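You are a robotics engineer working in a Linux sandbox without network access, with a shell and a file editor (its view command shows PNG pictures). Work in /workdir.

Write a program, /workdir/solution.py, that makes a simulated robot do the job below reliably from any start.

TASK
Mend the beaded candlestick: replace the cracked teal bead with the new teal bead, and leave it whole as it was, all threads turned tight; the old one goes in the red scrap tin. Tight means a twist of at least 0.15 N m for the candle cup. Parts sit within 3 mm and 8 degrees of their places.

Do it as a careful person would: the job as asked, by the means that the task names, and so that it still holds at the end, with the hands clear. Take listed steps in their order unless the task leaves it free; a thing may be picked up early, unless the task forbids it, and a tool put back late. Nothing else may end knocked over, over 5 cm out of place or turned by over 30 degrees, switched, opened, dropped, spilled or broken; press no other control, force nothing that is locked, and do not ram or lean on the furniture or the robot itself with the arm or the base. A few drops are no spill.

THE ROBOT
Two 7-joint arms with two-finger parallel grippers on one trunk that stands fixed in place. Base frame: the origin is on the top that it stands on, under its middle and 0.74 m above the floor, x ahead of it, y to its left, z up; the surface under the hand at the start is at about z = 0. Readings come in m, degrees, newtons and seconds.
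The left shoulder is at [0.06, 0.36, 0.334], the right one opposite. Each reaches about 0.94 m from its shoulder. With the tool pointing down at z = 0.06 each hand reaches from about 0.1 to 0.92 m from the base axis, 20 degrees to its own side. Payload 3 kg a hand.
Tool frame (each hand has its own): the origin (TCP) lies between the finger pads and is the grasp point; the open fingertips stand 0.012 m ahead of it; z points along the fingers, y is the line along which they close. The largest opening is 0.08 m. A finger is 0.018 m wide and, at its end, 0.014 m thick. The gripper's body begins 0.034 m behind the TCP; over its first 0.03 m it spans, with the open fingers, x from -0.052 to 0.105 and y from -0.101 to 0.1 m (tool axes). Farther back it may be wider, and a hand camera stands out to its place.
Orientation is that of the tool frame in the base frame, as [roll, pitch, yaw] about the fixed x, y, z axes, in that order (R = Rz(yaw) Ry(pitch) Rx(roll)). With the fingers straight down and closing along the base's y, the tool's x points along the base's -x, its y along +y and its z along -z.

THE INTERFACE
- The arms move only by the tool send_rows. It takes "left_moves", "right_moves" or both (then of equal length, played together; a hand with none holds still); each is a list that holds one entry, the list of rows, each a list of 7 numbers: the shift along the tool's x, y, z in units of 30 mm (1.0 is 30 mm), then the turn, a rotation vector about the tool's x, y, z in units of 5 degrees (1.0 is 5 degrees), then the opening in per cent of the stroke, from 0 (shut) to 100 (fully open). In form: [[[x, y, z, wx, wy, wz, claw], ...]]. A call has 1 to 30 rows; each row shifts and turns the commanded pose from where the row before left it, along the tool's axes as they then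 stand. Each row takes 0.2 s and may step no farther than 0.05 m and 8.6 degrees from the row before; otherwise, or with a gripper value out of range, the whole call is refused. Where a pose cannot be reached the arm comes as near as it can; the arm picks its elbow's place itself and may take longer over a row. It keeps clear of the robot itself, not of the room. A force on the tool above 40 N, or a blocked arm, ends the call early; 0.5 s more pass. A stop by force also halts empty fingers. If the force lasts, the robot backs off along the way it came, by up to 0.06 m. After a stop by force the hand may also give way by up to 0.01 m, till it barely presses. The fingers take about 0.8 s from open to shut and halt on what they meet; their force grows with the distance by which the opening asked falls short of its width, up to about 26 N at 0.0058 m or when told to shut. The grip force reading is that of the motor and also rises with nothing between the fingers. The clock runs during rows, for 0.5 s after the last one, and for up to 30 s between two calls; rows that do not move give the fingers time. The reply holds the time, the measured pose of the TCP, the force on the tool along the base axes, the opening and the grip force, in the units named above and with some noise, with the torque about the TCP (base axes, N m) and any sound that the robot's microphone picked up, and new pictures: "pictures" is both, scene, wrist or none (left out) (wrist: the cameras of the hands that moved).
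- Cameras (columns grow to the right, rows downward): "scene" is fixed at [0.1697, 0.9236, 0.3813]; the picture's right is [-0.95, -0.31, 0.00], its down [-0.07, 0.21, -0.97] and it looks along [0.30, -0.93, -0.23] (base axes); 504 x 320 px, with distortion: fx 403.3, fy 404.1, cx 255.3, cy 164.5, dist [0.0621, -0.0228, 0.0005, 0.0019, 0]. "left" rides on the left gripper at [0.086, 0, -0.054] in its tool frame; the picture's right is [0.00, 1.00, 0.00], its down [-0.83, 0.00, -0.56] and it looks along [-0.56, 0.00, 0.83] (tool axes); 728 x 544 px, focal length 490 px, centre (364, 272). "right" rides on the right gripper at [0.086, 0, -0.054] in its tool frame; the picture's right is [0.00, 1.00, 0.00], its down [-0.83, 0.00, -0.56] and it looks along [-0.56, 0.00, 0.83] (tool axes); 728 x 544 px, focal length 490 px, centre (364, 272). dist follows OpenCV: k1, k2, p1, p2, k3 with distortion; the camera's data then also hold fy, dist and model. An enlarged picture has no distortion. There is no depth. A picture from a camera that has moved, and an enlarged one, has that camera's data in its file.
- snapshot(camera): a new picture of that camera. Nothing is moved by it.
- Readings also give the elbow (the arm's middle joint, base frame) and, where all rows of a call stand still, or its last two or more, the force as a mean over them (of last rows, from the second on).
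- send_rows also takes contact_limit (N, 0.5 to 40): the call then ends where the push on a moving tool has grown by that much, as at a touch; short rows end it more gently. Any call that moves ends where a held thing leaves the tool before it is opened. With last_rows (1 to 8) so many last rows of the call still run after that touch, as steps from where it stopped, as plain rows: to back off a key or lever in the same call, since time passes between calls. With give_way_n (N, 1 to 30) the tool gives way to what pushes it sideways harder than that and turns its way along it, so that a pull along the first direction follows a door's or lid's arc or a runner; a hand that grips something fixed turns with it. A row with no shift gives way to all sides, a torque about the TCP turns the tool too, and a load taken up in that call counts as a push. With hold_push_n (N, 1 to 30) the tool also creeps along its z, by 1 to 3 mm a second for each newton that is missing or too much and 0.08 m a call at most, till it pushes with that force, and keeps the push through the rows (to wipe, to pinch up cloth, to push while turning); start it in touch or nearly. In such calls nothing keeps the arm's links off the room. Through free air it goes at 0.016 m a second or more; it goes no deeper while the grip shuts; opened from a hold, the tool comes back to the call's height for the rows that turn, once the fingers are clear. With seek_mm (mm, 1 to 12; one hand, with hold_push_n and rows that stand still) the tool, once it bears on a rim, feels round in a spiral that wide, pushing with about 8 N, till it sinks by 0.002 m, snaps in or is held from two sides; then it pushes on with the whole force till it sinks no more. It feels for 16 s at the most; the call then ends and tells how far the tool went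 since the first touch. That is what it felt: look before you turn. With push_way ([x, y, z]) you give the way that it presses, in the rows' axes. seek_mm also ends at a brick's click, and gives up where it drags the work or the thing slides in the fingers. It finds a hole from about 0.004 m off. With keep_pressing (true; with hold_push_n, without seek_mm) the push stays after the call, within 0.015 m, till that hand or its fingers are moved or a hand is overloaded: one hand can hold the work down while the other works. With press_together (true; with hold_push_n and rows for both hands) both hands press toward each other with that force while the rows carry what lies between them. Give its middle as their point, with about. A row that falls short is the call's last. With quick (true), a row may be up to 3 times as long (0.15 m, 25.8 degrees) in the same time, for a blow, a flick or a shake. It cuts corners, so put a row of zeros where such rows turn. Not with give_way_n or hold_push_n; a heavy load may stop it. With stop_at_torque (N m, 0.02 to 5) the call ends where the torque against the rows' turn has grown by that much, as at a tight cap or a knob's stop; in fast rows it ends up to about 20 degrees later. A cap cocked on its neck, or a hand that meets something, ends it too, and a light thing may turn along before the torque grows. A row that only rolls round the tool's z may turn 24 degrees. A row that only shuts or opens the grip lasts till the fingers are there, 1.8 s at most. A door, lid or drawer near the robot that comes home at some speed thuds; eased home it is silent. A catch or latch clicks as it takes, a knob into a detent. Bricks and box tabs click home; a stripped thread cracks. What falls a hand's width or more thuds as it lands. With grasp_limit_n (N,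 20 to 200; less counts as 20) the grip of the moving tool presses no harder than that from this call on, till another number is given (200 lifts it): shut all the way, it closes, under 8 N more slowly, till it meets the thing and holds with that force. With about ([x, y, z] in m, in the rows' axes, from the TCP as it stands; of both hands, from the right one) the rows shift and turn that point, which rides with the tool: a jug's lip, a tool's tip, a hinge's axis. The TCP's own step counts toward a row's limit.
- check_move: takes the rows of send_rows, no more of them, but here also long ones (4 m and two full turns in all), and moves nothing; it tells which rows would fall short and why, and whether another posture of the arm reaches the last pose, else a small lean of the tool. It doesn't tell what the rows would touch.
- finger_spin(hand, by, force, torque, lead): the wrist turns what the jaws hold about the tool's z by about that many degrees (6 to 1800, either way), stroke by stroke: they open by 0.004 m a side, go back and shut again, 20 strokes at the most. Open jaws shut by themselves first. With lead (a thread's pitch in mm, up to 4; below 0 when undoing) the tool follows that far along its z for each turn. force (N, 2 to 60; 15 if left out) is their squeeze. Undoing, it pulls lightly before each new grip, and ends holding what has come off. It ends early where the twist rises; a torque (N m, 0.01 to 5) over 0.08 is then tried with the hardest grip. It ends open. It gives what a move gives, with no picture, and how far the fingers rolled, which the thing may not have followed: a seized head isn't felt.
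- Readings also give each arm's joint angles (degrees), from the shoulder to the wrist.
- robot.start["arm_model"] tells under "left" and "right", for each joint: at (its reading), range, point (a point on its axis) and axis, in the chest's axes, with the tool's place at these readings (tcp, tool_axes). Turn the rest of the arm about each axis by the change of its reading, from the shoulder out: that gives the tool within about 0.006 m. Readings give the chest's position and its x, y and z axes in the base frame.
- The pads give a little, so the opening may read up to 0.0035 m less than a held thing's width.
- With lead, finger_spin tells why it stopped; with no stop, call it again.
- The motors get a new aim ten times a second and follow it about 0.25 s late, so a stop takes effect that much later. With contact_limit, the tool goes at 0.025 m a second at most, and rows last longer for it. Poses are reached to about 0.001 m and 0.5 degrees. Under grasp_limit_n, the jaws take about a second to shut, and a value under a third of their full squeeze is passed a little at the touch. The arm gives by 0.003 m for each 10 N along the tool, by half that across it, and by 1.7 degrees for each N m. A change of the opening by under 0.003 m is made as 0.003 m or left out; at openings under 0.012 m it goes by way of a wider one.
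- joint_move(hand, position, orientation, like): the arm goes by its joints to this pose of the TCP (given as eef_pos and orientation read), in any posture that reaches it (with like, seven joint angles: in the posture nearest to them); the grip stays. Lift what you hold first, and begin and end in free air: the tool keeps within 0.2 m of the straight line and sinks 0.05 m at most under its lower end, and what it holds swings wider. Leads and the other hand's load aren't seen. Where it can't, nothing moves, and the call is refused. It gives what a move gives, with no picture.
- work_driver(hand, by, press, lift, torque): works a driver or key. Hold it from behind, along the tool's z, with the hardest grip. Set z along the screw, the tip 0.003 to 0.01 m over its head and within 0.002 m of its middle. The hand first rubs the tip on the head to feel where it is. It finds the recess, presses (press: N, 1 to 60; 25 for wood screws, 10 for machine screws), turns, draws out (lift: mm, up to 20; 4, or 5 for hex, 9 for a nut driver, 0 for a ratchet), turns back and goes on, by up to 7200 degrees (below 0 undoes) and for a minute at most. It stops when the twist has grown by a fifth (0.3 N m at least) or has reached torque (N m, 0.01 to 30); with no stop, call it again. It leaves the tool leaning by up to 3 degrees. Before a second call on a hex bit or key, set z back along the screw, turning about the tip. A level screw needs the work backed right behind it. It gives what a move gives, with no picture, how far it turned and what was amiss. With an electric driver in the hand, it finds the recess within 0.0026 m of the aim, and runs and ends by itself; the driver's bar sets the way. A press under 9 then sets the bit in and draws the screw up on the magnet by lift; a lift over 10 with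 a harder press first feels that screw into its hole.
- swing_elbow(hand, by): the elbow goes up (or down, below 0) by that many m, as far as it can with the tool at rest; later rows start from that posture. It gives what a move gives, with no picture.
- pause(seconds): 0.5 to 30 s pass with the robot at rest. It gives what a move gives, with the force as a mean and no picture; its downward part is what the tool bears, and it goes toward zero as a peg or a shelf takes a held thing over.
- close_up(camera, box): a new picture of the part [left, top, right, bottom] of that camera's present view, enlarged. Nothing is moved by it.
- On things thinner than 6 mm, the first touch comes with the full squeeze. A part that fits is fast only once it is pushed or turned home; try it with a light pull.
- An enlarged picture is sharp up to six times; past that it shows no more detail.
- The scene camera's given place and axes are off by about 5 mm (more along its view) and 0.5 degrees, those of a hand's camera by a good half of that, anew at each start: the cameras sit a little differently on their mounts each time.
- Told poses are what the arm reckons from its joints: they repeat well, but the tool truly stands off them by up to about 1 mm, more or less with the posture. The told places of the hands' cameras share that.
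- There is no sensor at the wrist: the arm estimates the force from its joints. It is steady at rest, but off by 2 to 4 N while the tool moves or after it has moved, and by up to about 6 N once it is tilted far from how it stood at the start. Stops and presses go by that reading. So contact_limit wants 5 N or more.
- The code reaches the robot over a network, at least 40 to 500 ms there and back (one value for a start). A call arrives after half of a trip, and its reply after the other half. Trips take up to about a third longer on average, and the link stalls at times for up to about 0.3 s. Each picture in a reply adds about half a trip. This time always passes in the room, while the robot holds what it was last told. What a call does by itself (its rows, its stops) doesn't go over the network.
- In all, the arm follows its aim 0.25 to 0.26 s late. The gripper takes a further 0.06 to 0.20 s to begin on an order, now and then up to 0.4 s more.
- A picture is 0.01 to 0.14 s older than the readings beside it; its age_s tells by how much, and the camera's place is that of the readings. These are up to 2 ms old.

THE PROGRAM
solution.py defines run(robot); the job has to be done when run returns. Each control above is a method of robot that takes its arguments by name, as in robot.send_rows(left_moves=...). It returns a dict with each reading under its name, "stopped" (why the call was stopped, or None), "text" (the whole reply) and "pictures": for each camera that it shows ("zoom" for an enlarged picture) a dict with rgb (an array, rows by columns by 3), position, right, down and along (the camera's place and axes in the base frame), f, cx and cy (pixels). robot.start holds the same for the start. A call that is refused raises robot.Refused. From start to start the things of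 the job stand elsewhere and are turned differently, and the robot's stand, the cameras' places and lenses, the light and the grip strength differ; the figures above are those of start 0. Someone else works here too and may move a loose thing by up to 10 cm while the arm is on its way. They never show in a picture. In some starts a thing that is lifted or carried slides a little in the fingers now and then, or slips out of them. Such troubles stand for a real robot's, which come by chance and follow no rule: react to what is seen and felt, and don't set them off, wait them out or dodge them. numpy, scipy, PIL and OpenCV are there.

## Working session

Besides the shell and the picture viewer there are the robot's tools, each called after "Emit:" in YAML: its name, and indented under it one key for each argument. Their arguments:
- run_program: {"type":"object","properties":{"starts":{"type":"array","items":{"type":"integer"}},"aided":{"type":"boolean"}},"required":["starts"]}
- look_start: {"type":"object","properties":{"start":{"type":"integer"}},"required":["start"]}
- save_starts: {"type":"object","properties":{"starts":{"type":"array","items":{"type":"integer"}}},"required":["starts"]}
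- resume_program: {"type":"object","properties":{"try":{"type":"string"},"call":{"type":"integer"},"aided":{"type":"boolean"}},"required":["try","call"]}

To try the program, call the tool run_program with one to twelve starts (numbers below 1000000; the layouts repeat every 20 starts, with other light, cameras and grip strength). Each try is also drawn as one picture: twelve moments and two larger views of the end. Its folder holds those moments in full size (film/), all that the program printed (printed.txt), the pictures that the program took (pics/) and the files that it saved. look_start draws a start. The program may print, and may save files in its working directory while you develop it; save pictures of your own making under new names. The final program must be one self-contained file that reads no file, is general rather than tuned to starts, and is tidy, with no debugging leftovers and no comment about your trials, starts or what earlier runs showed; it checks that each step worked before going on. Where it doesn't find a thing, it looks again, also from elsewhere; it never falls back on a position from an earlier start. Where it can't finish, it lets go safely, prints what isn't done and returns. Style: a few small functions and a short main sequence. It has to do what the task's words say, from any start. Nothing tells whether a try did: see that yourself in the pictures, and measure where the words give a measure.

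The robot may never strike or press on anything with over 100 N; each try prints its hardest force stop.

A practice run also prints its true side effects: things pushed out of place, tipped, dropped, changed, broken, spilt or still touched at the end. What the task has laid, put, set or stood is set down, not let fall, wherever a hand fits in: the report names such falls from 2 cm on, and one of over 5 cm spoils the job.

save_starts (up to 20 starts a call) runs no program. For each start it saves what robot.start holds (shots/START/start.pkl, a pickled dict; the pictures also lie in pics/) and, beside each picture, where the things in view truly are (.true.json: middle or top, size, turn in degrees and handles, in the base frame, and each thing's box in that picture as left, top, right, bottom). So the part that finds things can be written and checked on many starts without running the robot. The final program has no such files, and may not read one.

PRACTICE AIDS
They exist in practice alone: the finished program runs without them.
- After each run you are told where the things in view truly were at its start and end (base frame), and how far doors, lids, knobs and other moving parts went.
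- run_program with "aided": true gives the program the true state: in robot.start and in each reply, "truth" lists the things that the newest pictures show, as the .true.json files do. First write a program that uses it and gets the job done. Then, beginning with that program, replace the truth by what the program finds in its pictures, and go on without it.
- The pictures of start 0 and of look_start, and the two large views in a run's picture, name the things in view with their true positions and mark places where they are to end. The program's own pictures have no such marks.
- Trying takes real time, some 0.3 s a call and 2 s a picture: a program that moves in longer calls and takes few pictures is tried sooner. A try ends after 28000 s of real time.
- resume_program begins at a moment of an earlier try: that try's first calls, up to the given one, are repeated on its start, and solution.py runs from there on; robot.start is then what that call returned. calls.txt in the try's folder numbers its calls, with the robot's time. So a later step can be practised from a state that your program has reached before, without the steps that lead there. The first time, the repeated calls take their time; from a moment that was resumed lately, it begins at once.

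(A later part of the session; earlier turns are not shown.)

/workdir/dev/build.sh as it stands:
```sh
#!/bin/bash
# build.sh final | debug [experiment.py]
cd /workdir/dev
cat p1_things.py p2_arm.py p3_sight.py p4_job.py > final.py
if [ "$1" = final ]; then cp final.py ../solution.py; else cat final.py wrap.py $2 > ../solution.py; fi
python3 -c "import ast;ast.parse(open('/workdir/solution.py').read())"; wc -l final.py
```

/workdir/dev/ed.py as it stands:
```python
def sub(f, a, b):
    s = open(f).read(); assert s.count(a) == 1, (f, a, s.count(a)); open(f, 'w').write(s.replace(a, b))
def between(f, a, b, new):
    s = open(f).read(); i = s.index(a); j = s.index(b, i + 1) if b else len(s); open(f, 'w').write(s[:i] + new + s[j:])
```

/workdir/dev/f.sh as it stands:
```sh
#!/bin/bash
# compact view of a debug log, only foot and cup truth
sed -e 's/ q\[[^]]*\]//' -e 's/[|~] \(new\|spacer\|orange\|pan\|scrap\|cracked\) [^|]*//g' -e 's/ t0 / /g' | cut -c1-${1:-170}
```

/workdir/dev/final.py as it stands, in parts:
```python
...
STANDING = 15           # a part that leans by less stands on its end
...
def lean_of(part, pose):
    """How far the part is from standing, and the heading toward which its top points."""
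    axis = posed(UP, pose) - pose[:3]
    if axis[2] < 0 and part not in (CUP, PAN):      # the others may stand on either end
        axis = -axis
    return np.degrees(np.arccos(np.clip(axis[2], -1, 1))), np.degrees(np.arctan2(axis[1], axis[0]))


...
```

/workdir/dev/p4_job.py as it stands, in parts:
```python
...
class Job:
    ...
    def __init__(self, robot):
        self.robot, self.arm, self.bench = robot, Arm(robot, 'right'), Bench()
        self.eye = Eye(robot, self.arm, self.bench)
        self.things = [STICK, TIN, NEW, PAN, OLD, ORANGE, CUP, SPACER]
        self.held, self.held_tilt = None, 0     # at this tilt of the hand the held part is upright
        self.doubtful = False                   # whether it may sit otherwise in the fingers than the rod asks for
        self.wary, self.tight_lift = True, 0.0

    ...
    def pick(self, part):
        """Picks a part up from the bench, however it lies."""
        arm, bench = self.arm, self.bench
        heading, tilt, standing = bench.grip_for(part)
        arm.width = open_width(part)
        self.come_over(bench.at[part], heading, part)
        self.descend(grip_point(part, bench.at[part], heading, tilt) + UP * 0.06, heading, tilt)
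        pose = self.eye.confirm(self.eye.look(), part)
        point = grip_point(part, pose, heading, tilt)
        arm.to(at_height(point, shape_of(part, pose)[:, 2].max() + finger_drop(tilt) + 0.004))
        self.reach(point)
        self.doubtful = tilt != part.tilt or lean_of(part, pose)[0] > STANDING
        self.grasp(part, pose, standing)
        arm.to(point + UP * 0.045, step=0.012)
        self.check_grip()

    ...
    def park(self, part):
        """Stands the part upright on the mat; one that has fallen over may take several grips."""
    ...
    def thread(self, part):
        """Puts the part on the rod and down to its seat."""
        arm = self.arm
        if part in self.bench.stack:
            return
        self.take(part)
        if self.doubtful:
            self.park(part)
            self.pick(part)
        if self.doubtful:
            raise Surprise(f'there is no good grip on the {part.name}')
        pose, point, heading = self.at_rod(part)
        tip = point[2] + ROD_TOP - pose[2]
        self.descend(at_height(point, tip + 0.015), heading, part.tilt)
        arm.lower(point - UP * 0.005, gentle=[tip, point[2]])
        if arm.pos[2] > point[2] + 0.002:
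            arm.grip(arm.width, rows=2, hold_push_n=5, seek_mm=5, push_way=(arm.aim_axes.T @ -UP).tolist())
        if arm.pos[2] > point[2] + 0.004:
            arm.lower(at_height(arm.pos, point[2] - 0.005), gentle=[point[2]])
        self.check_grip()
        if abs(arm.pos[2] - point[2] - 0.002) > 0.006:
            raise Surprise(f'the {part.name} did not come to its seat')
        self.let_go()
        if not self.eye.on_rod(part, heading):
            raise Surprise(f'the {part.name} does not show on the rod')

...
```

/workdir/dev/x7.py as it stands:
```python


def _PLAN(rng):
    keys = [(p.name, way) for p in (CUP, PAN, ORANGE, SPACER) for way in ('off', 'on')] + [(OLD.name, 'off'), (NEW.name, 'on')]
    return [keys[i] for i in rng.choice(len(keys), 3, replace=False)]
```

```bash
cd /workdir/dev; grep "heading_for new" ../runs/02[356]*/debug.txt | grep "tilt" | grep -v " 82\.\]" | cut -c9-130 | head -60
```

```text
023_start0/debug.txt:    # heading_for new bead [321. 329.  12.] tilt 53: 159 rating -10.7
023_start0/debug.txt:    # heading_for new bead [321. 329.  12.] tilt 0: 324 rating 19.8
023_start0/debug.txt:    # heading_for new bead [321. 329.  12.] tilt 25: 159 rating 8.0
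023_start0/debug.txt:    # heading_for new bead [321. 329.  12.] tilt -15: 204 rating 16.8
023_start0/debug.txt:    # heading_for new bead [247. 167.  12.] tilt 0: 175 rating 25.2
023_start0/debug.txt:    # heading_for new bead [248. 166.  12.] tilt 53: 370 rating 16.0
023_start0/debug.txt:    # heading_for new bead [248. 166.  12.] tilt 0: 175 rating 25.2
023_start0/debug.txt:    # heading_for new bead [248. 166.  12.] tilt 25: 370 rating 13.4
023_start0/debug.txt:    # heading_for new bead [248. 166.  12.] tilt -15: 175 rating 25.2
023_start3/debug.txt:    # heading_for new bead [322. 226.  12.] tilt 53: 171 rating -2.4
023_start3/debug.txt:    # heading_for new bead [322. 226.  12.] tilt 0: 291 rating 20.5
023_start3/debug.txt:    # heading_for new bead [322. 226.  12.] tilt 25: 246 rating 12.6
023_start3/debug.txt:    # heading_for new bead [322. 226.  12.] tilt -15: 366 rating 6.8
023_start3/debug.txt:    # heading_for new bead [ 376. -153.   12.] tilt 0: 258 rating 21.9
023_start3/debug.txt:    # heading_for new bead [ 375. -153.   12.] tilt 53: 123 rating 24.8
023_start3/debug.txt:    # heading_for new bead [ 375. -153.   12.] tilt 0: 258 rating 21.4
023_start3/debug.txt:    # heading_for new bead [ 375. -153.   12.] tilt 25: 258 rating 26.3
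023_start3/debug.txt:    # heading_for new bead [ 375. -153.   12.] tilt -15: 303 rating 22.9
025_start1/debug.txt:    # heading_for new bead [317. 183.  12.] tilt 53: 290 rating 8.2
025_start1/debug.txt:    # heading_for new bead [317. 183.  12.] tilt 0: 245 rating 22.4
025_start1/debug.txt:    # heading_for new bead [317. 183.  12.] tilt 25: 275 rating 24.3
025_start1/debug.txt:    # heading_for new bead [317. 183.  12.] tilt -15: 230 rating 17.4
025_start1/debug.txt:    # heading_for new bead [317. 183.  12.] tilt 53: 290 rating 8.9
025_start1/debug.txt:    # heading_for new bead [317. 183.  12.] tilt 0: 245 rating 22.5
025_start1/debug.txt:    # heading_for new bead [317. 183.  12.] tilt 25: 275 rating 24.2
025_start1/debug.txt:    # heading_for new bead [317. 183.  12.] tilt -15: 230 rating 17.5
025_start1/debug.txt:    # heading_for new bead [317. 183.  12.] tilt 53: 290 rating 8.7
025_start1/debug.txt:    # heading_for new bead [317. 183.  12.] tilt 0: 275 rating 22.4
025_start1/debug.txt:    # heading_for new bead [317. 183.  12.] tilt 25: 275 rating 24.2
025_start1/debug.txt:    # heading_for new bead [317. 183.  12.] tilt -15: 230 rating 17.5
025_start1/debug.txt:    # heading_for new bead [317. 183.  12.] tilt 53: 290 rating 8.9
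025_start1/debug.txt:    # heading_for new bead [317. 183.  12.] tilt 0: 245 rating 22.6
025_start1/debug.txt:    # heading_for new bead [317. 183.  12.] tilt 25: 275 rating 24.0
025_start1/debug.txt:    # heading_for new bead [317. 183.  12.] tilt -15: 230 rating 17.5
025_start1/debug.txt:    # heading_for new bead [317. 183.  12.] tilt 53: 290 rating 10.2
025_start1/debug.txt:    # heading_for new bead [317. 183.  12.] tilt 0: 245 rating 22.6
025_start1/debug.txt:    # heading_for new bead [317. 183.  12.] tilt 25: 275 rating 24.0
025_start1/debug.txt:    # heading_for new bead [317. 183.  12.] tilt -15: 230 rating 17.6
025_start1/debug.txt:    # heading_for new bead [344. 171.  12.] tilt 53: 302 rating 5.2
025_start1/debug.txt:    # heading_for new bead [344. 171.  12.] tilt 0: 317 rating 14.5
025_start1/debug.txt:    # heading_for new bead [344. 171.  12.] tilt 25: 317 rating 15.3
025_start1/debug.txt:    # heading_for new bead [344. 171.  12.] tilt -15: 317 rating 11.0
025_start1/debug.txt:    # heading_for new bead [305.  88.  12.] tilt 0: 421 rating 17.8
025_start1/debug.txt:    # heading_for new bead [306.  90.  12.] tilt 53: 241 rating 18.6
025_start1/debug.txt:    # heading_for new bead [306.  90.  12.] tilt 0: 421 rating 17.8
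025_start1/debug.txt:    # heading_for new bead [306.  90.  12.] tilt 25: 241 rating 26.5
025_start1/debug.txt:    # heading_for new bead [306.  90.  12.] tilt -15: 151 rating 19.4
025_start2/debug.txt:    # heading_for new bead [329. 252.  12.] tilt 53: 141 rating 7.6
025_start2/debug.txt:    # heading_for new bead [329. 252.  12.] tilt 0: 276 rating 21.6
025_start2/debug.txt:    # heading_for new bead [329. 252.  12.] tilt 25: 171 rating 22.9
025_start2/debug.txt:    # heading_for new bead [329. 252.  12.] tilt -15: 351 rating 17.2
025_start2/debug.txt:    # heading_for new bead [232.  17.  12.] tilt 0: 245 rating 27.2
025_start2/debug.txt:    # heading_for new bead [233.  17.  12.] tilt 53: 140 rating 15.9
025_start2/debug.txt:    # heading_for new bead [233.  17.  12.] tilt 0: 245 rating 27.2
025_start2/debug.txt:    # heading_for new bead [233.  17.  12.] tilt 25: 365 rating 17.6
025_start2/debug.txt:    # heading_for new bead [233.  17.  12.] tilt -15: 200 rating 18.2
025_start4/debug.txt:    # heading_for new bead [332. 336.  12.] tilt 53: 174 rating -26.6
025_start4/debug.txt:    # heading_for new bead [332. 336.  12.] tilt 0: 264 rating 15.3
025_start4/debug.txt:    # heading_for new bead [332. 336.  12.] tilt 25: 384 rating 3.0
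025_start4/debug.txt:    # heading_for new bead [332. 336.  12.] tilt -15: 189 rating 18.9
```

```bash
cd /workdir/dev; python3 - <<'EOF'
from ed import *
f='p4_job.py'
sub(f, "        self.doubtful = tilt != part.tilt or lean_of(part, pose)[0] > STANDING\n", "        self.doubtful = lean_of(part, pose)[0] > STANDING\n")
sub(f, '''        if self.doubtful:
            self.park(part)
            self.pick(part)
        if self.doubtful:
''', '''        if self.doubtful or self.held_tilt != part.tilt:
            self.park(part)
            self.pick(part)
        if self.held_tilt != part.tilt:
''')
sub(f, "# whether it may sit otherwise in the fingers than the rod asks for", "# whether it may sit otherwise in the fingers")
EOF
./build.sh debug x7.py
```

```text
1035 final.py
```

Emit:
run_program:
  starts: [0,1,2,3,4,5,6,7,8,17]
  aided: true

```text
start 0: the program ran to its end; ended at 880 s after 509 calls; force stops 0; side effects: none; picture: runs/027_start0/film.png
truly, at the start (base frame, m): candlestick foot middle [0.336, 0.146, 0.093], turned -118.0 degrees; brass spacer middle [0.336, 0.146, 0.041], turned -118.0 degrees; large white bead middle [0.336, 0.146, 0.064], turned -118.0 degrees; new teal bead middle [0.32, 0.331, 0.03], turned -97.0 degrees; brass spacer middle [0.336, 0.146, 0.123], turned -118.0 degrees; large orange bead middle [0.336, 0.146, 0.142], turned -118.0 degrees; drip pan middle [0.336, 0.146, 0.161], turned -118.0 degrees; candle cup middle [0.336, 0.146, 0.183], turned -118.0 degrees; cracked teal bead middle [0.336, 0.146, 0.1], turned -118.0 degrees; candlestick leaflet middle [0.618, 0.148, 0.133], turned -91.0 degrees; red scrap tin middle [0.336, -0.054, 0.026], turned -97.0 degrees; repair board middle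 [0.321, 0.16, 0.012], turned -97.0 degrees
truly, at the end (base frame, m): candlestick foot middle [0.337, 0.136, 0.093], turned 168.0 degrees; brass spacer middle [0.337, 0.136, 0.041], turned 167.0 degrees; large white bead middle [0.337, 0.136, 0.064], turned 167.0 degrees; new teal bead middle [0.336, 0.135, 0.1], turned 124.0 degrees; brass spacer middle [0.336, 0.136, 0.123], turned 96.0 degrees; large orange bead middle [0.336, 0.136, 0.142], turned 157.0 degrees; drip pan middle [0.336, 0.136, 0.161], turned 156.0 degrees; candle cup middle [0.337, 0.136, 0.183], turned 36.0 degrees; cracked teal bead middle [0.322, -0.057, 0.034], turned 137.0 degrees; scrap tin top [0.335, -0.053, 0.016], turned -97.0 degrees
Looking again: the part slipped from the fingers.
Looking again: the part slipped from the fingers.
The candlestick is mended.

start 1: the program ran to its end; ended at 687 s after 367 calls; force stops 0; side effects: none; picture: runs/027_start1/film.png
truly, at the start (base frame, m): candlestick foot middle [0.323, -0.018, 0.093], turned -113.0 degrees; brass spacer middle [0.323, -0.018, 0.041], turned -113.0 degrees; large white bead middle [0.323, -0.018, 0.064], turned -113.0 degrees; new teal bead middle [0.317, 0.182, 0.03], turned -92.0 degrees; brass spacer middle [0.323, -0.018, 0.123], turned -113.0 degrees; large orange bead middle [0.323, -0.018, 0.142], turned -113.0 degrees; drip pan middle [0.323, -0.018, 0.161], turned -113.0 degrees; candle cup middle [0.323, -0.018, 0.183], turned -113.0 degrees; cracked teal bead middle [0.323, -0.018, 0.1], turned -113.0 degrees; scrap tin top [0.364, -0.2, 0.016], turned -92.0 degrees; candlestick leaflet middle [0.593, 0.015, 0.133], turned -87.0 degrees; red scrap tin middle [0.364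, -0.2, 0.026], turned -92.0 degrees
truly, at the end (base frame, m): candlestick foot middle [0.323, -0.018, 0.093], turned -113.0 degrees; brass spacer middle [0.323, -0.018, 0.041], turned -113.0 degrees; large white bead middle [0.323, -0.018, 0.064], turned -113.0 degrees; new teal bead middle [0.323, -0.017, 0.1], turned 149.0 degrees; brass spacer middle [0.323, -0.017, 0.123], turned -113.0 degrees; large orange bead middle [0.324, -0.017, 0.142], turned 116.0 degrees; drip pan middle [0.341, 0.042, 0.022], turned -133.0 degrees; candle cup middle [0.398, 0.119, 0.031], turned 164.0 degrees; cracked teal bead middle [0.364, -0.197, 0.037], turned 179.0 degrees; scrap tin top [0.364, -0.2, 0.016], turned -92.0 degrees
Looking again: the part slipped from the fingers.
Looking again: the part slipped from the fingers.
Looking again: something is in the way of the fingers.
Looking again: something is in the way of the fingers.
Looking again: something is in the way of the fingers.
Looking again: something is in the way of the fingers.
Looking again: something is in the way of the fingers.
Looking again: something is in the way of the fingers.
Looking again: something is in the way of the fingers.
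Stopped: no success after several tries. Not done: put on the drip pan, screw the cup on tight

start 2: the program ran to its end; ended at 951 s after 487 calls; force stops 0; side effects: candle cracked was dropped, not set down; picture: runs/027_start2/film.png
truly, at the start (base frame, m): candlestick foot middle [0.272, 0.123, 0.093], turned -88.0 degrees; brass spacer middle [0.272, 0.123, 0.041], turned -88.0 degrees; large white bead middle [0.272, 0.123, 0.064], turned -88.0 degrees; new teal bead middle [0.329, 0.249, 0.03], turned -97.0 degrees; brass spacer middle [0.272, 0.123, 0.123], turned -88.0 degrees; large orange bead middle [0.272, 0.123, 0.142], turned -88.0 degrees; drip pan middle [0.272, 0.123, 0.161], turned -88.0 degrees; candle cup middle [0.272, 0.123, 0.183], turned -88.0 degrees; cracked teal bead middle [0.272, 0.123, 0.1], turned -88.0 degrees; scrap tin top [0.344, -0.136, 0.016], turned -97.0 degrees; candlestick leaflet middle [0.619, 0.052, 0.133], turned -88.0 degrees
truly, at the end (base frame, m): candlestick foot middle [0.273, 0.124, 0.093], turned -96.0 degrees; brass spacer middle [0.273, 0.124, 0.041], turned -96.0 degrees; large white bead middle [0.273, 0.124, 0.064], turned -96.0 degrees; new teal bead middle [0.273, 0.123, 0.1], turned 91.0 degrees; brass spacer middle [0.272, 0.124, 0.123], turned -100.0 degrees; large orange bead middle [0.272, 0.123, 0.142], turned -92.0 degrees; drip pan middle [0.273, 0.123, 0.161], turned -106.0 degrees; candle cup middle [0.273, 0.124, 0.183], turned 67.0 degrees; cracked teal bead middle [0.36, -0.137, 0.034], turned 164.0 degrees; scrap tin top [0.347, -0.136, 0.016], turned -96.0 degrees
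Looking again: the part slipped from the fingers.
Looking again: the part slipped from the fingers.
The candlestick is mended.

start 3: the program ran to its end; ended at 607 s after 302 calls; force stops 8, the hardest at 40 N; side effects: none; picture: runs/027_start3/film.png
truly, at the start (base frame, m): candlestick foot middle [0.289, 0.11, 0.093], turned -86.0 degrees; brass spacer middle [0.289, 0.11, 0.041], turned -86.0 degrees; large white bead middle [0.289, 0.11, 0.064], turned -86.0 degrees; new teal bead middle [0.322, 0.226, 0.03], turned -87.0 degrees; brass spacer middle [0.289, 0.11, 0.123], turned -86.0 degrees; large orange bead middle [0.289, 0.11, 0.142], turned -86.0 degrees; drip pan middle [0.289, 0.11, 0.161], turned -86.0 degrees; candle cup middle [0.289, 0.11, 0.183], turned -86.0 degrees; cracked teal bead middle [0.289, 0.11, 0.1], turned -86.0 degrees; scrap tin top [0.383, -0.02, 0.016], turned -33.0 degrees; candlestick leaflet middle [0.622, 0.062, 0.133], turned -90.0 degrees; red scrap tin middle [0.383, -0.02, 0.026], turned -33.0 degrees
truly, at the end (base frame, m): candlestick foot middle [0.288, 0.11, 0.093], turned -85.0 degrees; brass spacer middle [0.288, 0.11, 0.041], turned -85.0 degrees; large white bead middle [0.288, 0.11, 0.064], turned -85.0 degrees; new teal bead middle [0.288, 0.111, 0.1], turned 1.0 degrees; brass spacer middle [0.287, -0.09, 0.017], turned -13.0 degrees; large orange bead middle [0.264, -0.009, 0.026], turned -134.0 degrees; drip pan middle [0.375, 0.298, 0.018], turned -115.0 degrees; candle cup middle [0.265, 0.278, 0.031], turned -79.0 degrees; cracked teal bead middle [0.381, -0.021, 0.037], turned -106.0 degrees; scrap tin top [0.382, -0.02, 0.016], turned -33.0 degrees
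Looking again: the part slipped from the fingers.
Looking again: something is in the way of the fingers.
Looking again: something is in the way of the fingers.
Looking again: something is in the way of the fingers.
Looking again: something is in the way of the fingers.
Looking again: something is in the way of the fingers.
Looking again: something is in the way of the fingers.
Looking again: something is in the way of the fingers.
Stopped: no success after several tries. Not done: put on the brass spacer, put on the orange bead, put on the drip pan, screw the cup on tight

start 4: the program ran to its end; ended at 1017 s after 553 calls; force stops 0; side effects: none; picture: runs/027_start4/film.png
truly, at the start (base frame, m): candlestick foot middle [0.405, 0.243, 0.093], turned -77.0 degrees; brass spacer middle [0.405, 0.243, 0.041], turned -77.0 degrees; large white bead middle [0.405, 0.243, 0.064], turned -77.0 degrees; new teal bead middle [0.331, 0.335, 0.03], turned -94.0 degrees; brass spacer middle [0.405, 0.243, 0.123], turned -77.0 degrees; large orange bead middle [0.405, 0.243, 0.142], turned -77.0 degrees; drip pan middle [0.405, 0.243, 0.161], turned -77.0 degrees; candle cup middle [0.405, 0.243, 0.183], turned -77.0 degrees; cracked teal bead middle [0.405, 0.243, 0.1], turned -77.0 degrees; scrap tin top [0.349, 0.102, 0.016], turned -111.0 degrees; candlestick leaflet middle [0.609, 0.173, 0.133], turned -89.0 degrees; red scrap tin middle [0.349, 0.102, 0.026], turned -111.0 degrees; repair board middle [0.339, 0.164, 0.012], turned -94.0 degrees
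truly, at the end (base frame, m): candlestick foot middle [0.405, 0.239, 0.093], turned -110.0 degrees; brass spacer middle [0.405, 0.239, 0.041], turned -110.0 degrees; large white bead middle [0.405, 0.239, 0.064], turned -110.0 degrees; new teal bead middle [0.405, 0.239, 0.1], turned -173.0 degrees; brass spacer middle [0.405, 0.239, 0.123], turned -98.0 degrees; large orange bead middle [0.405, 0.239, 0.142], turned -95.0 degrees; drip pan middle [0.404, 0.239, 0.161], turned -85.0 degrees; candle cup middle [0.405, 0.239, 0.183], turned 67.0 degrees; cracked teal bead middle [0.349, 0.106, 0.037], turned -113.0 degrees; scrap tin top [0.349, 0.102, 0.016], turned -111.0 degrees
Looking again: the part slipped from the fingers.
Looking again: the part slipped from the fingers.
Looking again: the part slipped from the fingers.
The candlestick is mended.

start 5: the program ran to its end; ended at 571 s after 280 calls; force stops 0; side effects: none; picture: runs/027_start5/film.png
truly, at the start (base frame, m): candlestick foot middle [0.263, 0.116, 0.093], turned -88.0 degrees; brass spacer middle [0.263, 0.116, 0.041], turned -88.0 degrees; large white bead middle [0.263, 0.116, 0.064], turned -88.0 degrees; new teal bead middle [0.283, 0.266, 0.03], turned -91.0 degrees; brass spacer middle [0.263, 0.116, 0.123], turned -88.0 degrees; large orange bead middle [0.263, 0.116, 0.142], turned -88.0 degrees; drip pan middle [0.263, 0.116, 0.161], turned -88.0 degrees; candle cup middle [0.263, 0.116, 0.183], turned -88.0 degrees; cracked teal bead middle [0.263, 0.116, 0.1], turned -88.0 degrees; scrap tin top [0.337, -0.115, 0.016], turned -91.0 degrees; candlestick leaflet middle [0.552, 0.127, 0.133], turned -90.0 degrees; red scrap tin middle [0.337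, -0.115, 0.026], turned -91.0 degrees; repair board middle [0.301, 0.095, 0.012], turned -91.0 degrees
truly, at the end (base frame, m): candlestick foot middle [0.263, 0.117, 0.093], turned -88.0 degrees; brass spacer middle [0.263, 0.117, 0.041], turned -87.0 degrees; large white bead middle [0.263, 0.117, 0.064], turned -87.0 degrees; new teal bead middle [0.327, 0.552, 0.021], turned 4.0 degrees; brass spacer middle [0.234, -0.046, 0.017], turned -48.0 degrees; large orange bead middle [0.315, -0.002, 0.026], turned -100.0 degrees; drip pan middle [0.383, 0.313, 0.018], turned -84.0 degrees; candle cup middle [0.363, 0.042, 0.031], turned -87.0 degrees; cracked teal bead middle [0.338, -0.114, 0.037], turned -169.0 degrees; scrap tin top [0.337, -0.115, 0.016], turned -91.0 degrees
Looking again: the part slipped from the fingers.
Looking again: something is in the way of the fingers.
Looking again: the part slipped from the fingers.
Stopped: cannot find the new bead. Not done: put on the new bead, put on the brass spacer, put on the orange bead, put on the drip pan, screw the cup on tight

start 6: the program ran to its end; ended at 389 s after 168 calls; force stops 0; side effects: candle cup is still touched; picture: runs/027_start6/film.png
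truly, at the start (base frame, m): candlestick foot middle [0.267, 0.227, 0.093], turned -108.0 degrees; brass spacer middle [0.267, 0.227, 0.041], turned -108.0 degrees; large white bead middle [0.267, 0.227, 0.064], turned -108.0 degrees; new teal bead middle [0.289, 0.352, 0.03], turned -94.0 degrees; brass spacer middle [0.267, 0.227, 0.123], turned -108.0 degrees; large orange bead middle [0.267, 0.227, 0.142], turned -108.0 degrees; drip pan middle [0.267, 0.227, 0.161], turned -108.0 degrees; candle cup middle [0.267, 0.227, 0.183], turned -108.0 degrees; cracked teal bead middle [0.267, 0.227, 0.1], turned -108.0 degrees; scrap tin top [0.325, -0.031, 0.016], turned -94.0 degrees; candlestick leaflet middle [0.568, 0.18, 0.133], turned -88.0 degrees; red scrap tin middle [0.325, -0.031, 0.026], turned -94.0 degrees; repair board middle [0.298, 0.181, 0.012], turned -94.0 degrees
truly, at the end (base frame, m): candlestick foot middle [0.264, 0.224, 0.093], turned -108.0 degrees; brass spacer middle [0.264, 0.224, 0.041], turned -108.0 degrees; large white bead middle [0.264, 0.224, 0.064], turned -108.0 degrees; new teal bead middle [0.289, 0.352, 0.03], turned -94.0 degrees; brass spacer middle [0.264, 0.224, 0.123], turned -108.0 degrees; large orange bead middle [0.264, 0.224, 0.142], turned -108.0 degrees; drip pan middle [0.264, 0.224, 0.162], turned -108.0 degrees; candle cup middle [0.33, 0.09, 0.505], turned -48.0 degrees; cracked teal bead middle [0.264, 0.224, 0.1], turned -108.0 degrees; scrap tin top [0.325, -0.031, 0.016], turned -94.0 degrees
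Looking again: something has been moved.
Looking again: something has been moved.
Looking again: something is in the way of the candle cup.
Looking again: something is in the way of the candle cup.
Looking again: something is in the way of the candle cup.
Looking again: something is in the way of the candle cup.
Looking again: something is in the way of the candle cup.
Looking again: something is in the way of the candle cup.
Stopped: no success after several tries. Not done: take off the candle cup, take off the drip pan, take off the orange bead, take off the brass spacer, lay the cracked bead in the tin, put on the new bead, put on the brass spacer, put on the orange bead, put on the drip pan, screw the cup on tight
While letting go: something is in the way of the candle cup.

start 7: the program ran to its end; ended at 416 s after 228 calls; force stops 0; side effects: candle orange on the floor; picture: runs/027_start7/film.png
truly, at the start (base frame, m): candlestick foot middle [0.39, 0.168, 0.093], turned -104.0 degrees; brass spacer middle [0.39, 0.168, 0.041], turned -104.0 degrees; large white bead middle [0.39, 0.168, 0.064], turned -104.0 degrees; new teal bead middle [0.332, 0.296, 0.03], turned -91.0 degrees; brass spacer middle [0.39, 0.168, 0.123], turned -104.0 degrees; large orange bead middle [0.39, 0.168, 0.142], turned -104.0 degrees; drip pan middle [0.39, 0.168, 0.161], turned -104.0 degrees; candle cup middle [0.39, 0.168, 0.183], turned -104.0 degrees; cracked teal bead middle [0.39, 0.168, 0.1], turned -104.0 degrees; candlestick leaflet middle [0.603, 0.082, 0.133], turned -90.0 degrees; repair board middle [0.348, 0.126, 0.012], turned -91.0 degrees
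truly, at the end (base frame, m): candlestick foot middle [0.391, 0.168, 0.093], turned -101.0 degrees; brass spacer middle [0.391, 0.168, 0.041], turned -101.0 degrees; large white bead middle [0.392, 0.169, 0.064], turned -101.0 degrees; new teal bead middle [0.322, 0.2, 0.03], turned -82.0 degrees; brass spacer middle [0.256, 0.142, 0.017], turned -91.0 degrees; drip pan middle [0.27, 0.006, 0.018], turned -173.0 degrees; candle cup middle [0.35, 0.048, 0.031], turned 102.0 degrees; cracked teal bead middle [0.384, -0.084, 0.037], turned 136.0 degrees; scrap tin top [0.383, -0.085, 0.016], turned -91.0 degrees
Looking again: the part slipped from the fingers.
Looking again: the part slipped from the fingers.
Stopped: cannot find the orange bead. Not done: put on the new bead, put on the brass spacer, put on the orange bead, put on the drip pan, screw the cup on tight

start 8: the program ran to its end; ended at 613 s after 326 calls; force stops 1, the hardest at 40 N; side effects: none; picture: runs/027_start8/film.png
truly, at the start (base frame, m): candlestick foot middle [0.331, 0.184, 0.093], turned -133.0 degrees; brass spacer middle [0.331, 0.184, 0.041], turned -133.0 degrees; large white bead middle [0.331, 0.184, 0.064], turned -133.0 degrees; new teal bead middle [0.338, 0.278, 0.03], turned -89.0 degrees; brass spacer middle [0.331, 0.184, 0.123], turned -133.0 degrees; large orange bead middle [0.331, 0.184, 0.142], turned -133.0 degrees; drip pan middle [0.331, 0.184, 0.161], turned -133.0 degrees; candle cup middle [0.331, 0.184, 0.183], turned -133.0 degrees; cracked teal bead middle [0.331, 0.184, 0.1], turned -133.0 degrees; scrap tin top [0.339, 0.035, 0.016], turned -139.0 degrees; candlestick leaflet middle [0.617, 0.056, 0.133], turned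 -90.0 degrees; repair board middle [0.361, 0.108, 0.012], turned -89.0 degrees; red scrap tin middle [0.339, 0.035, 0.026], turned -139.0 degrees
truly, at the end (base frame, m): candlestick foot middle [0.331, 0.186, 0.093], turned -132.0 degrees; brass spacer middle [0.331, 0.187, 0.041], turned -132.0 degrees; large white bead middle [0.331, 0.187, 0.064], turned -132.0 degrees; new teal bead middle [0.331, 0.187, 0.1], turned -72.0 degrees; brass spacer middle [0.506, 0.025, 0.005], turned -135.0 degrees; large orange bead middle [0.441, -0.011, 0.026], turned 147.0 degrees; drip pan middle [0.299, -0.075, 0.018], turned -145.0 degrees; candle cup middle [0.423, 0.259, 0.031], turned -41.0 degrees; cracked teal bead middle [0.337, 0.038, 0.037], turned 30.0 degrees; scrap tin top [0.339, 0.035, 0.016], turned -139.0 degrees
Looking again: the part slipped from the fingers.
Looking again: something is in the way of the fingers.
Looking again: the part slipped from the fingers.
Looking again: the brass spacer is not where it was.
Looking again: the brass spacer is not where it was.
Looking again: the brass spacer is not where it was.
Looking again: the brass spacer is not where it was.
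Looking again: the brass spacer is not where it was.
Looking again: the brass spacer is not where it was.
Looking again: the brass spacer is not where it was.
Stopped: no success after several tries. Not done: put on the brass spacer, put on the orange bead, put on the drip pan, screw the cup on tight

start 17: the program ran to its end; ended at 527 s after 255 calls; force stops 1, the hardest at 40 N; side effects: candle cracked was dropped, not set down; picture: runs/027_start17/film.png
truly, at the start (base frame, m): candlestick foot middle [0.323, 0.127, 0.093], turned -100.0 degrees; large white bead middle [0.323, 0.127, 0.064], turned -100.0 degrees; new teal bead middle [0.231, 0.221, 0.03], turned -88.0 degrees; brass spacer middle [0.323, 0.127, 0.123], turned -100.0 degrees; large orange bead middle [0.323, 0.127, 0.142], turned -100.0 degrees; drip pan middle [0.323, 0.127, 0.161], turned -100.0 degrees; candle cup middle [0.323, 0.127, 0.183], turned -100.0 degrees; cracked teal bead middle [0.323, 0.127, 0.1], turned -100.0 degrees; scrap tin top [0.281, -0.031, 0.016], turned 145.0 degrees; candlestick leaflet middle [0.526, 0.074, 0.133], turned -88.0 degrees; red scrap tin middle [0.281, -0.031, 0.026], turned 145.0 degrees; repair board middle [0.258, 0.052, 0.012], turned -88.0 degrees
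truly, at the end (base frame, m): candlestick foot middle [0.32, 0.128, 0.093], turned -96.0 degrees; large white bead middle [0.32, 0.128, 0.064], turned -96.0 degrees; new teal bead middle [0.231, 0.221, 0.03], turned -88.0 degrees; brass spacer middle [0.222, 0.126, 0.017], turned 123.0 degrees; large orange bead middle [0.181, -0.01, 0.026], turned -11.0 degrees; drip pan middle [0.342, -0.124, 0.018], turned 153.0 degrees; candle cup middle [0.342, 0.311, 0.031], turned 58.0 degrees; cracked teal bead middle [0.408, 0.11, 0.018], turned 168.0 degrees; scrap tin top [0.281, -0.031, 0.016], turned 145.0 degrees
Looking again: the part slipped from the fingers.
Looking again: the part slipped from the fingers.
Looking again: the part slipped from the fingers.
Looking again: the cracked bead is not where it was.
Looking again: the cracked bead is not where it was.
Looking again: the cracked bead is not where it was.
Looking again: the cracked bead is not where it was.
Looking again: the cracked bead is not where it was.
Looking again: the cracked bead is not where it was.
Looking again: the cracked bead is not where it was.
Stopped: no success after several tries. Not done: lay the cracked bead in the tin, put on the new bead, put on the brass spacer, put on the orange bead, put on the drip pan, screw the cup on tight
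```

```bash
cd /workdir/runs; head -1 027_start0/debug.txt; for s in 0 1 2 3 4 5 6 7 8 17; do echo "== $s"; grep -E '!!|# inspect|# grip_for' 027_start$s/debug.txt | grep -v "lean \[ *0\. " | cut -c1-230 | head -24; done
```

```text
   # cwd /workdir/runs/027_start0 drops [('cracked bead', 'off'), ('orange bead', 'on'), ('brass spacer', 'off')]
== 0
    !! INJECTED drop ('brass spacer', 'off') row 2
    !! Looking again: the part slipped from the fingers.
    # inspect brass spacer True (array([248.4, 143.8,  17.6]), array([ 5., 87.])) q[1.0, 1.0, 1.0, 1.0, 1.0, 1.0, 1.0, 1.0, 1.0, 0.96, 0.9, 0.83, 1.0, 0.96, 0.92, 0.83, 1.0]
    # grip_for brass spacer lean [ 5. 87.]: [354.  48.  48.]
    !! INJECTED drop ('cracked bead', 'off') row 13
    !! Looking again: the part slipped from the fingers.
    # inspect cracked bead True (array([400.5, -71.2,  33.9]), array([ 41., -17.])) q[0.8, 0.82, 0.8, 0.77, 0.61, 0.63, 0.8, 0.74, 0.83, 0.56, 0.59, 0.38, 0.55, 0.56, 0.62, 0.37, 0.55]
    # grip_for cracked bead lean [ 41. -17.]: [163.  25. -16.]
    !! The candlestick is mended.
== 1
    !! INJECTED drop ('orange bead', 'on') row 3
    !! Looking again: the part slipped from the fingers.
    # inspect orange bead True (array([369.7,  59.5,  25.8]), array([  4., -99.])) q[1.0, 1.0, 1.0, 1.0, 1.0, 1.0, 1.0, 1.0, 1.0, 0.87, 0.96, 0.92, 0.91, 0.87, 0.97, 0.92, 0.92]
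    # grip_for orange bead lean [  4. -99.]: [379.   0.   0.]
    !! INJECTED drop ('drip pan', 'on') row 4
    !! Looking again: the part slipped from the fingers.
    # inspect drip pan True (array([341.3,  42.9,  20.8]), array([15., 77.])) q[0.94, 0.94, 0.95, 0.95, 0.94, 0.94, 0.93, 0.92, 0.93, 0.81, 0.82, 0.94, 0.92, 0.66, 0.86, 0.52, 0.94]
    # grip_for drip pan lean [15. 77.]: [215.  25.  25.]
    !! Looking again: something is in the way of the fingers.
    # grip_for drip pan lean [15. 77.]: [215.  25.  25.]
    !! Looking again: something is in the way of the fingers.
    # grip_for drip pan lean [15. 77.]: [215.  25.  25.]
    !! Looking again: something is in the way of the fingers.
    # grip_for drip pan lean [15. 77.]: [215.  25.  25.]
    !! Looking again: something is in the way of the fingers.
    # grip_for drip pan lean [15. 77.]: [215.  25.  25.]
    !! Looking again: something is in the way of the fingers.
    # grip_for drip pan lean [15. 77.]: [215.  25.  25.]
    !! Looking again: something is in the way of the fingers.
    # grip_for drip pan lean [15. 77.]: [215.  25.  25.]
    !! Looking again: something is in the way of the fingers.
    !! Stopped: no success after several tries. Not done: put on the drip pan, screw the cup on tight
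== 2
    !! INJECTED drop ('cracked bead', 'off') row 13
    !! Looking again: the part slipped from the fingers.
    # inspect cracked bead True (array([ 360.1, -135.5,   35.8]), array([ 4., 74.])) q[0.89, 0.81, 0.84, 0.8, 0.83, 0.79, 0.76, 0.8, 0.84, 0.38, 0.47, 0.48, 0.4, 0.38, 0.49, 0.48, 0.44]
    !! INJECTED drop ('candle cup', 'on') row 1
    !! Looking again: the part slipped from the fingers.
    # inspect candle cup True (array([341.1,  45.1,  33.2]), array([ 15., -32.])) q[0.62, 0.42, 0.57, 0.57, 0.56, 0.53, 0.51, 0.62, 0.55, 0.63, 0.23, 0.25, 0.3, 0.25, 0.28, 0.34, 0.24, 0.23, 0.48, 0.47, 0.3, 0.38, 0.31, 0.37, 0.36
    # grip_for candle cup lean [ 15. -32.]: [328. -15.   0.]
    !! The candlestick is mended.
== 3
    !! INJECTED drop ('brass spacer', 'on') row 5
    !! Looking again: the part slipped from the fingers.
    # inspect brass spacer True (array([286. , -89.4,  16.3]), array([ 24., -29.])) q[0.9, 0.9, 0.91, 0.91, 0.91, 0.9, 0.91, 0.9, 0.93, 0.88, 0.86, 0.83, 0.89, 0.89, 0.87, 0.83, 0.89]
    # grip_for brass spacer lean [ 24. -29.]: [331.  25.  49.]
    !! Looking again: something is in the way of the fingers.
    # grip_for brass spacer lean [ 24. -29.]: [331.  25.  49.]
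    !! Looking again: something is in the way of the fingers.
    # grip_for brass spacer lean [ 24. -29.]: [331.  25.  49.]
    !! Looking again: something is in the way of the fingers.
    # grip_for brass spacer lean [ 24. -29.]: [331.  25.  49.]
    !! Looking again: something is in the way of the fingers.
    # grip_for brass spacer lean [ 24. -29.]: [331.  25.  49.]
    !! Looking again: something is in the way of the fingers.
    # grip_for brass spacer lean [ 24. -29.]: [331.  25.  49.]
    !! Looking again: something is in the way of the fingers.
    # grip_for brass spacer lean [ 24. -29.]: [331.  25.  49.]
    !! Looking again: something is in the way of the fingers.
    !! Stopped: no success after several tries. Not done: put on the brass spacer, put on the orange bead, put on the drip pan, screw the cup on tight
== 4
    !! INJECTED drop ('candle cup', 'off') row 2
    !! Looking again: the part slipped from the fingers.
    # inspect candle cup True (array([347.9, 241.9,  33.6]), array([ 16., 148.])) q[0.65, 0.47, 0.48, 0.44, 0.46, 0.77, 0.74, 0.68, 0.44, 0.41, 0.39, 0.29, 0.26, 0.37, 0.68, 0.29, 0.3, 0.37, 0.42, 0.18, 0.36, 0.68, 0.76, 0.35, 0.3
    # grip_for candle cup lean [ 16. 148.]: [149. -25.  -9.]
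    # inspect candle cup True (array([283.6, 232.2,  31.7]), array([10., 36.])) q[0.63, 0.41, 0.61, 0.53, 0.54, 0.55, 0.52, 0.59, 0.54, 0.59, 0.21, 0.21, 0.18, 0.23, 0.24, 0.33, 0.26, 0.21, 0.42, 0.6, 0.33, 0.4, 0.38, 0.4, 0.59, 0
    !! INJECTED drop ('orange bead', 'off') row 8
    !! Looking again: the part slipped from the fingers.
    # inspect orange bead True (array([365.9,  15.4,  26. ]), array([  6., -30.])) q[0.98, 0.98, 0.98, 0.98, 0.98, 0.98, 0.98, 0.98, 0.98, 0.91, 0.91, 0.87, 0.9, 0.91, 0.91, 0.87, 0.9]
    # grip_for orange bead lean [  6. -30.]: [96. 50. 50.]
    !! INJECTED drop ('brass spacer', 'on') row 2
    !! Looking again: the part slipped from the fingers.
    # inspect brass spacer True (array([341.8, -52. ,  16.9]), array([ 3., 77.])) q[1.0, 1.0, 1.0, 1.0, 1.0, 1.0, 1.0, 1.0, 1.0, 0.99, 0.99, 1.0, 0.94, 0.99, 0.98, 1.0, 0.96]
    # grip_for brass spacer lean [ 3. 77.]: [138.  48.  48.]
    # grip_for candle cup lean [10. 36.]: [229.   0.   0.]
    !! The candlestick is mended.
== 5
    !! INJECTED drop ('drip pan', 'off') row 8
    !! Looking again: the part slipped from the fingers.
    # inspect drip pan True (array([299.7,  27.2,  17. ]), array([ 12., -11.])) q[0.78, 0.79, 0.78, 0.75, 0.72, 0.72, 0.73, 0.77, 0.77, 0.63, 0.49, 0.62, 0.57, 0.46, 0.59, 0.57, 0.73]
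    # grip_for drip pan lean [ 12. -11.]: [233. -15. -15.]
    !! Looking again: something is in the way of the fingers.
    !! INJECTED drop ('new bead', 'on') row 10
    !! Looking again: the part slipped from the fingers.
    # inspect new bead False [474. 281.   0.] q[0.0, 0.06, 0.07, 0.01, 0.0, 0.0, 0.0, 0.0, 0.0, 0.0, 0.04, 0.07, 0.04, 0.0, 0.04, 0.07, 0.04]
    !! Stopped: cannot find the new bead. Not done: put on the new bead, put on the brass spacer, put on the orange bead, put on the drip pan, screw the cup on tight
== 6
    !! Looking again: something has been moved.
    !! Looking again: something has been moved.
    !! Looking again: something is in the way of the candle cup.
    !! Looking again: something is in the way of the candle cup.
    !! Looking again: something is in the way of the candle cup.
    !! Looking again: something is in the way of the candle cup.
    !! Looking again: something is in the way of the candle cup.
    !! Looking again: something is in the way of the candle cup.
    !! Stopped: no success after several tries. Not done: take off the candle cup, take off the drip pan, take off the orange bead, take off the brass spacer, lay the cracked bead in the tin, put on the new bead, put on the brass 
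    !! While letting go: something is in the way of the candle cup.
== 7
    !! INJECTED drop ('brass spacer', 'off') row 1
    !! Looking again: the part slipped from the fingers.
    # inspect brass spacer True (array([235.1, 133.8,  17. ]), array([   3., -159.])) q[1.0, 1.0, 1.0, 1.0, 1.0, 1.0, 1.0, 1.0, 1.0, 0.94, 0.94, 0.82, 0.77, 0.94, 0.94, 0.82, 0.8]
    # grip_for brass spacer lean [   3. -159.]: [355.  48.  48.]
    !! INJECTED drop ('new bead', 'on') row 1
    !! Looking again: the part slipped from the fingers.
    !! Stopped: cannot find the orange bead. Not done: put on the new bead, put on the brass spacer, put on the orange bead, put on the drip pan, screw the cup on tight
== 8
    !! INJECTED drop ('brass spacer', 'off') row 2
    !! Looking again: the part slipped from the fingers.
    # inspect brass spacer True (array([408.4,  98.4,  17.4]), array([  19., -126.])) q[0.99, 0.99, 1.0, 0.99, 0.99, 0.99, 1.0, 0.99, 0.99, 0.97, 1.0, 0.99, 0.97, 0.97, 1.0, 0.99, 0.99]
    # grip_for brass spacer lean [  19. -126.]: [234.   0.  19.]
    !! Looking again: something is in the way of the fingers.
    !! INJECTED drop ('brass spacer', 'on') row 5
    !! Looking again: the part slipped from the fingers.
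    # inspect brass spacer True (array([506.8,  26.9,   5.8]), array([  22., -132.])) q[0.96, 0.95, 0.94, 0.94, 0.93, 0.92, 0.95, 0.93, 0.95, 0.84, 0.96, 0.94, 0.93, 0.84, 0.96, 0.94, 0.93]
    # grip_for brass spacer lean [  22. -132.]: [228. -25.  -3.]
    !! Looking again: the brass spacer is not where it was.
    # grip_for brass spacer lean [  22. -132.]: [228. -25.  -3.]
    !! Looking again: the brass spacer is not where it was.
    # grip_for brass spacer lean [  22. -132.]: [228. -25.  -3.]
    !! Looking again: the brass spacer is not where it was.
    # grip_for brass spacer lean [  22. -132.]: [228. -25.  -3.]
    !! Looking again: the brass spacer is not where it was.
    # grip_for brass spacer lean [  22. -132.]: [228. -25.  -3.]
    !! Looking again: the brass spacer is not where it was.
    # grip_for brass spacer lean [  22. -132.]: [228. -25.  -3.]
    !! Looking again: the brass spacer is not where it was.
    # grip_for brass spacer lean [  22. -132.]: [228. -25.  -3.]
    !! Looking again: the brass spacer is not where it was.
    !! Stopped: no success after several tries. Not done: put on the brass spacer, put on the orange bead, put on the drip pan, screw the cup on tight
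== 17
    !! INJECTED drop ('candle cup', 'off') row 9
    !! Looking again: the part slipped from the fingers.
    # inspect candle cup True (array([377.7, -54.3,  32.5]), array([5., 7.])) q[0.59, 0.42, 0.47, 0.54, 0.59, 0.56, 0.55, 0.54, 0.56, 0.56, 0.24, 0.19, 0.34, 0.24, 0.34, 0.33, 0.22, 0.31, 0.4, 0.43, 0.37, 0.41, 0.21, 0.23, 0.37, 0
    # grip_for candle cup lean [5. 7.]: [174.   0.   0.]
    !! INJECTED drop ('brass spacer', 'off') row 6
    !! Looking again: the part slipped from the fingers.
    # inspect brass spacer True (array([174. ,  67.1,  16.8]), array([   9., -175.])) q[1.0, 1.0, 0.98, 0.99, 1.0, 1.0, 1.0, 0.99, 0.99, 0.99, 1.0, 1.0, 0.76, 0.99, 0.99, 1.0, 0.55]
    # grip_for brass spacer lean [   9. -175.]: [175.  25.  25.]
    !! INJECTED drop ('cracked bead', 'off') row 5
    !! Looking again: the part slipped from the fingers.
    # inspect cracked bead True (array([406.7, 109.8,  19.2]), array([  3., -65.])) q[0.81, 0.79, 0.76, 0.78, 0.77, 0.8, 0.73, 0.79, 0.79, 0.51, 0.49, 0.48, 0.46, 0.51, 0.48, 0.49, 0.46]
    # grip_for cracked bead lean [  3. -65.]: [199. -25. -25.]
    !! Looking again: the cracked bead is not where it was.
    # grip_for cracked bead lean [  3. -65.]: [199. -25. -25.]
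    !! Looking again: the cracked bead is not where it was.
    # grip_for cracked bead lean [  3. -65.]: [199. -25. -25.]
    !! Looking again: the cracked bead is not where it was.
    # grip_for cracked bead lean [  3. -65.]: [199. -25. -25.]
    !! Looking again: the cracked bead is not where it was.
    !! Looking again: the cracked bead is not where it was.
    !! Looking again: the cracked bead is not where it was.
    !! Looking again: the cracked bead is not where it was.
    !! Stopped: no success after several tries. Not done: lay the cracked bead in the tin, put on the new bead, put on the brass spacer, put on the orange bead, put on the drip pan, screw the cup on tight
```

```bash
cd /workdir/runs; grep -n "take_off.* candle cup" 027_start6/debug.txt | grep -v stroke | tail -8 | cut -c1-260; awk '/!! Looking again/{c++} c<=3' 027_start6/debug.txt | tail -42 | ../dev/f.sh 260
```

```text
102: 76 t=184 park.take.take_off.at_rod.come_over.hover candle cup r[267.0 225.0 245.4] h296/0 F[0 1 0] Tz-0.03 op41.7/0 q[43 20 30 108 -12 55 -37]  ~ 
103: 77 SHOT 8 park.take.take_off.at_rod.come_over.hover candle cup ~ 
105: 78 t=186 park.take.take_off.descend candle cup r[266.5 224.5 244.7] h296/0 F[0 2 2] Tz0.10 op50.7/0 q[43 20 30 108 -12 55 -37]  ~ 
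106: 79 t=188 park.take.take_off.descend candle cup r[266.4 224.5 228.9] h296/0 F[0 0 2] Tz0.27 op50.7/0 q[43 21 29 109 -13 53 -37]  ~ 
107: 80 t=190 park.take.take_off.reach candle cup r[266.7 224.9 198.6] h296/0 F[-1 -0 1] Tz0.10 op50.7/0 q[44 24 28 110 -15 50 -35]  ~ 
108: 81 t=192 park.take.take_off.reach candle cup r[265.8 224.4 199.8] h296/0 F[-0 -0 1] Tz0.06 op50.7/0 q[44 24 29 110 -15 50 -35]  ~ 
109: 82 t=194 park.take.take_off.grasp candle cup r[266.7 224.3 199.9] h296/0 F[-0 0 0] Tz0.10 op28.9/24 q[44 24 29 110 -15 50 -35]  ~ cup 266,225,190 t1 y86
110: 83 t=196 park.take.take_off candle cup r[266.6 224.0 215.0] h296/0 F[2 2 -1] Tz0.05 op28.5/24 q[44 22 29 110 -14 51 -36]  ~ foot 266,226,93 t0 y-108 | spacer 266,226,123 t0 y-108 | orange 266,226,142 t0 y-108 | pan 266,226,162 t0 y-108 | cup 266,226,190 t
 82 t=194 park.take.take_off.grasp candle cup r[266.7 224.3 199.9] h296/0 F[-0 0 0] Tz0.10 op28.9/24  ~ cup 266,225,190 t1 y86
 83 t=196 park.take.take_off candle cup r[266.6 224.0 215.0] h296/0 F[2 2 -1] Tz0.05 op28.5/24  ~ foot 266,226,93 y-108 | cup 266,226,190 y85 
 84 t=198 park.set_down.come_over.hover candle cup r[266.3 224.5 244.6] h296/0 F[-1 0 1] Tz0.25 op28.5/23  ~ foot 264,224,93 y-108 | cup 266,226,220 y85 
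 85 t=201 park.set_down.come_over.hover candle cup r[342.2 98.3 244.9] h253/-0 F[-0 2 0] Tz0.13 op28.5/23  ~ cup 343,100,221 y43
 86 SHOT 9 park.set_down.come_over.hover candle cup ~ 
    !! Looking again: something has been moved.
 87 t=206 take_stock.survey.lookouts  r[339.9 89.7 530.0] h180/27 F[0 0 1] Tz0.01 op28.5/24  ~ cup 330,90,508 t27 y-33
 88 SHOT 10 take_stock.survey.lookouts  ~ 
    # find candlestick True [264.5 222.2  12. ]
    # find scrap tin True [325.  -33.3  12. ]
    # find new bead True [288.8 350.2  12. ]
 89 t=212 park.set_down.come_over.hover candle cup r[342.6 97.6 245.4] h283/0 F[0 0 0] Tz-0.05 op28.5/24  ~ cup 342,99,221 y73
 90 SHOT 11 park.set_down.come_over.hover candle cup ~ 
    !! Looking again: something has been moved.
 91 t=217 take_stock.survey.lookouts  r[339.3 89.8 530.3] h180/27 F[1 -0 -1] Tz-0.05 op28.5/23  ~ cup 329,90,508 t27 y-33
 92 SHOT 12 take_stock.survey.lookouts  ~ 
    # find candlestick True [264.6 222.1  12. ]
    # find scrap tin True [325.2 -33.5  12. ]
    # find new bead True [289.  350.1  12. ]
 93 t=224 park.set_down.come_over.hover candle cup r[361.9 141.7 244.6] h314/0 F[0 1 1] Tz0.10 op28.5/22  ~ cup 360,144,220 t3 y103
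 94 SHOT 13 park.set_down.come_over.hover candle cup ~ 
 95 t=226 park.set_down.lay.descend candle cup r[360.9 142.5 245.3] h314/0 F[0 1 0] Tz0.17 op28.5/24  ~ cup 359,145,220 t3 y103
 96 t=229 park.set_down.lay.descend candle cup r[361.3 140.7 70.6] h314/0 F[0 1 1] Tz0.15 op28.5/22  ~ cup 360,143,45 t3 y103
 97 t=231 park.set_down.lay candle cup r[361.0 142.1 56.2] h314/-0 F[0 1 1] Tz0.00 op28.5/23 STOP6 touch (line) ~ cup 360,144,31 t1 y103
 98 t=232 park.set_down.lay candle cup r[361.3 141.5 60.1] h314/0 F[-0 0 1] Tz0.00 op28.5/23  ~ cup 360,143,35 t1 y103
 99 t=234 park.set_down.lay candle cup r[360.8 142.0 56.2] h314/-0 F[-0 -0 2] Tz-0.04 op28.5/22 STOP4 touch (line) ~ cup 360,143,31 y103
100 t=236 park.set_down.lay candle cup r[360.9 141.6 60.2] h314/0 F[0 0 -1] Tz-0.04 op28.5/23  ~ cup 360,143,35 y103
    !! Looking again: something is in the way of the candle cup.
101 t=238 take_stock.survey.lookouts  r[360.6 141.6 244.9] h314/0 F[-0 1 -1] Tz0.30 op27.7/23  ~ cup 360,143,219 y93
102 t=244 take_stock.survey.lookouts  r[339.4 90.0 530.0] h180/27 F[0 1 -1] Tz0.06 op27.7/23  ~ cup 329,90,506 t27 y-44
103 SHOT 14 take_stock.survey.lookouts  ~ 
    # find candlestick True [264.4 222.1  12. ]
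    # find scrap tin True [324.9 -33.6  12. ]
    # find new bead True [288.7 350.1  12. ]
104 t=248 park.set_down.come_over.hover candle cup r[374.4 95.8 244.9] h220/0 F[0 -0 1] Tz0.26 op27.7/24  ~ cup 376,97,219 y-1
105 SHOT 15 park.set_down.come_over.hover candle cup ~ 
106 t=251 park.set_down.lay.descend candle cup r[373.7 95.2 245.7] h220/0 F[-0 0 0] Tz0.31 op27.7/24  ~ cup 375,96,220 y-1
107 t=254 park.set_down.lay.descend candle cup r[374.0 95.9 69.5] h220/0 F[1 -0 0] Tz0.07 op27.7/24  ~ cup 375,97,44 y-1
108 t=256 park.set_down.lay candle cup r[374.4 95.0 56.5] h220/-0 F[-0 0 2] Tz0.00 op27.7/23 STOP6 touch (line) ~ cup 375,96,31 t1 y-3
109 t=257 park.set_down.lay candle cup r[373.9 95.1 60.4] h220/0 F[-0 1 0] Tz0.03 op27.7/24  ~ cup 375,96,35 t1 y-3
110 t=259 park.set_down.lay candle cup r[374.1 95.8 56.4] h220/0 F[-1 1 2] Tz0.14 op27.7/23 STOP4 touch (line) ~ cup 375,97,31 t2 y-3
111 t=260 park.set_down.lay candle cup r[373.2 95.1 60.2] h220/0 F[-1 0 -1] Tz0.02 op27.7/23  ~ cup 374,96,35 t2 y-3
```

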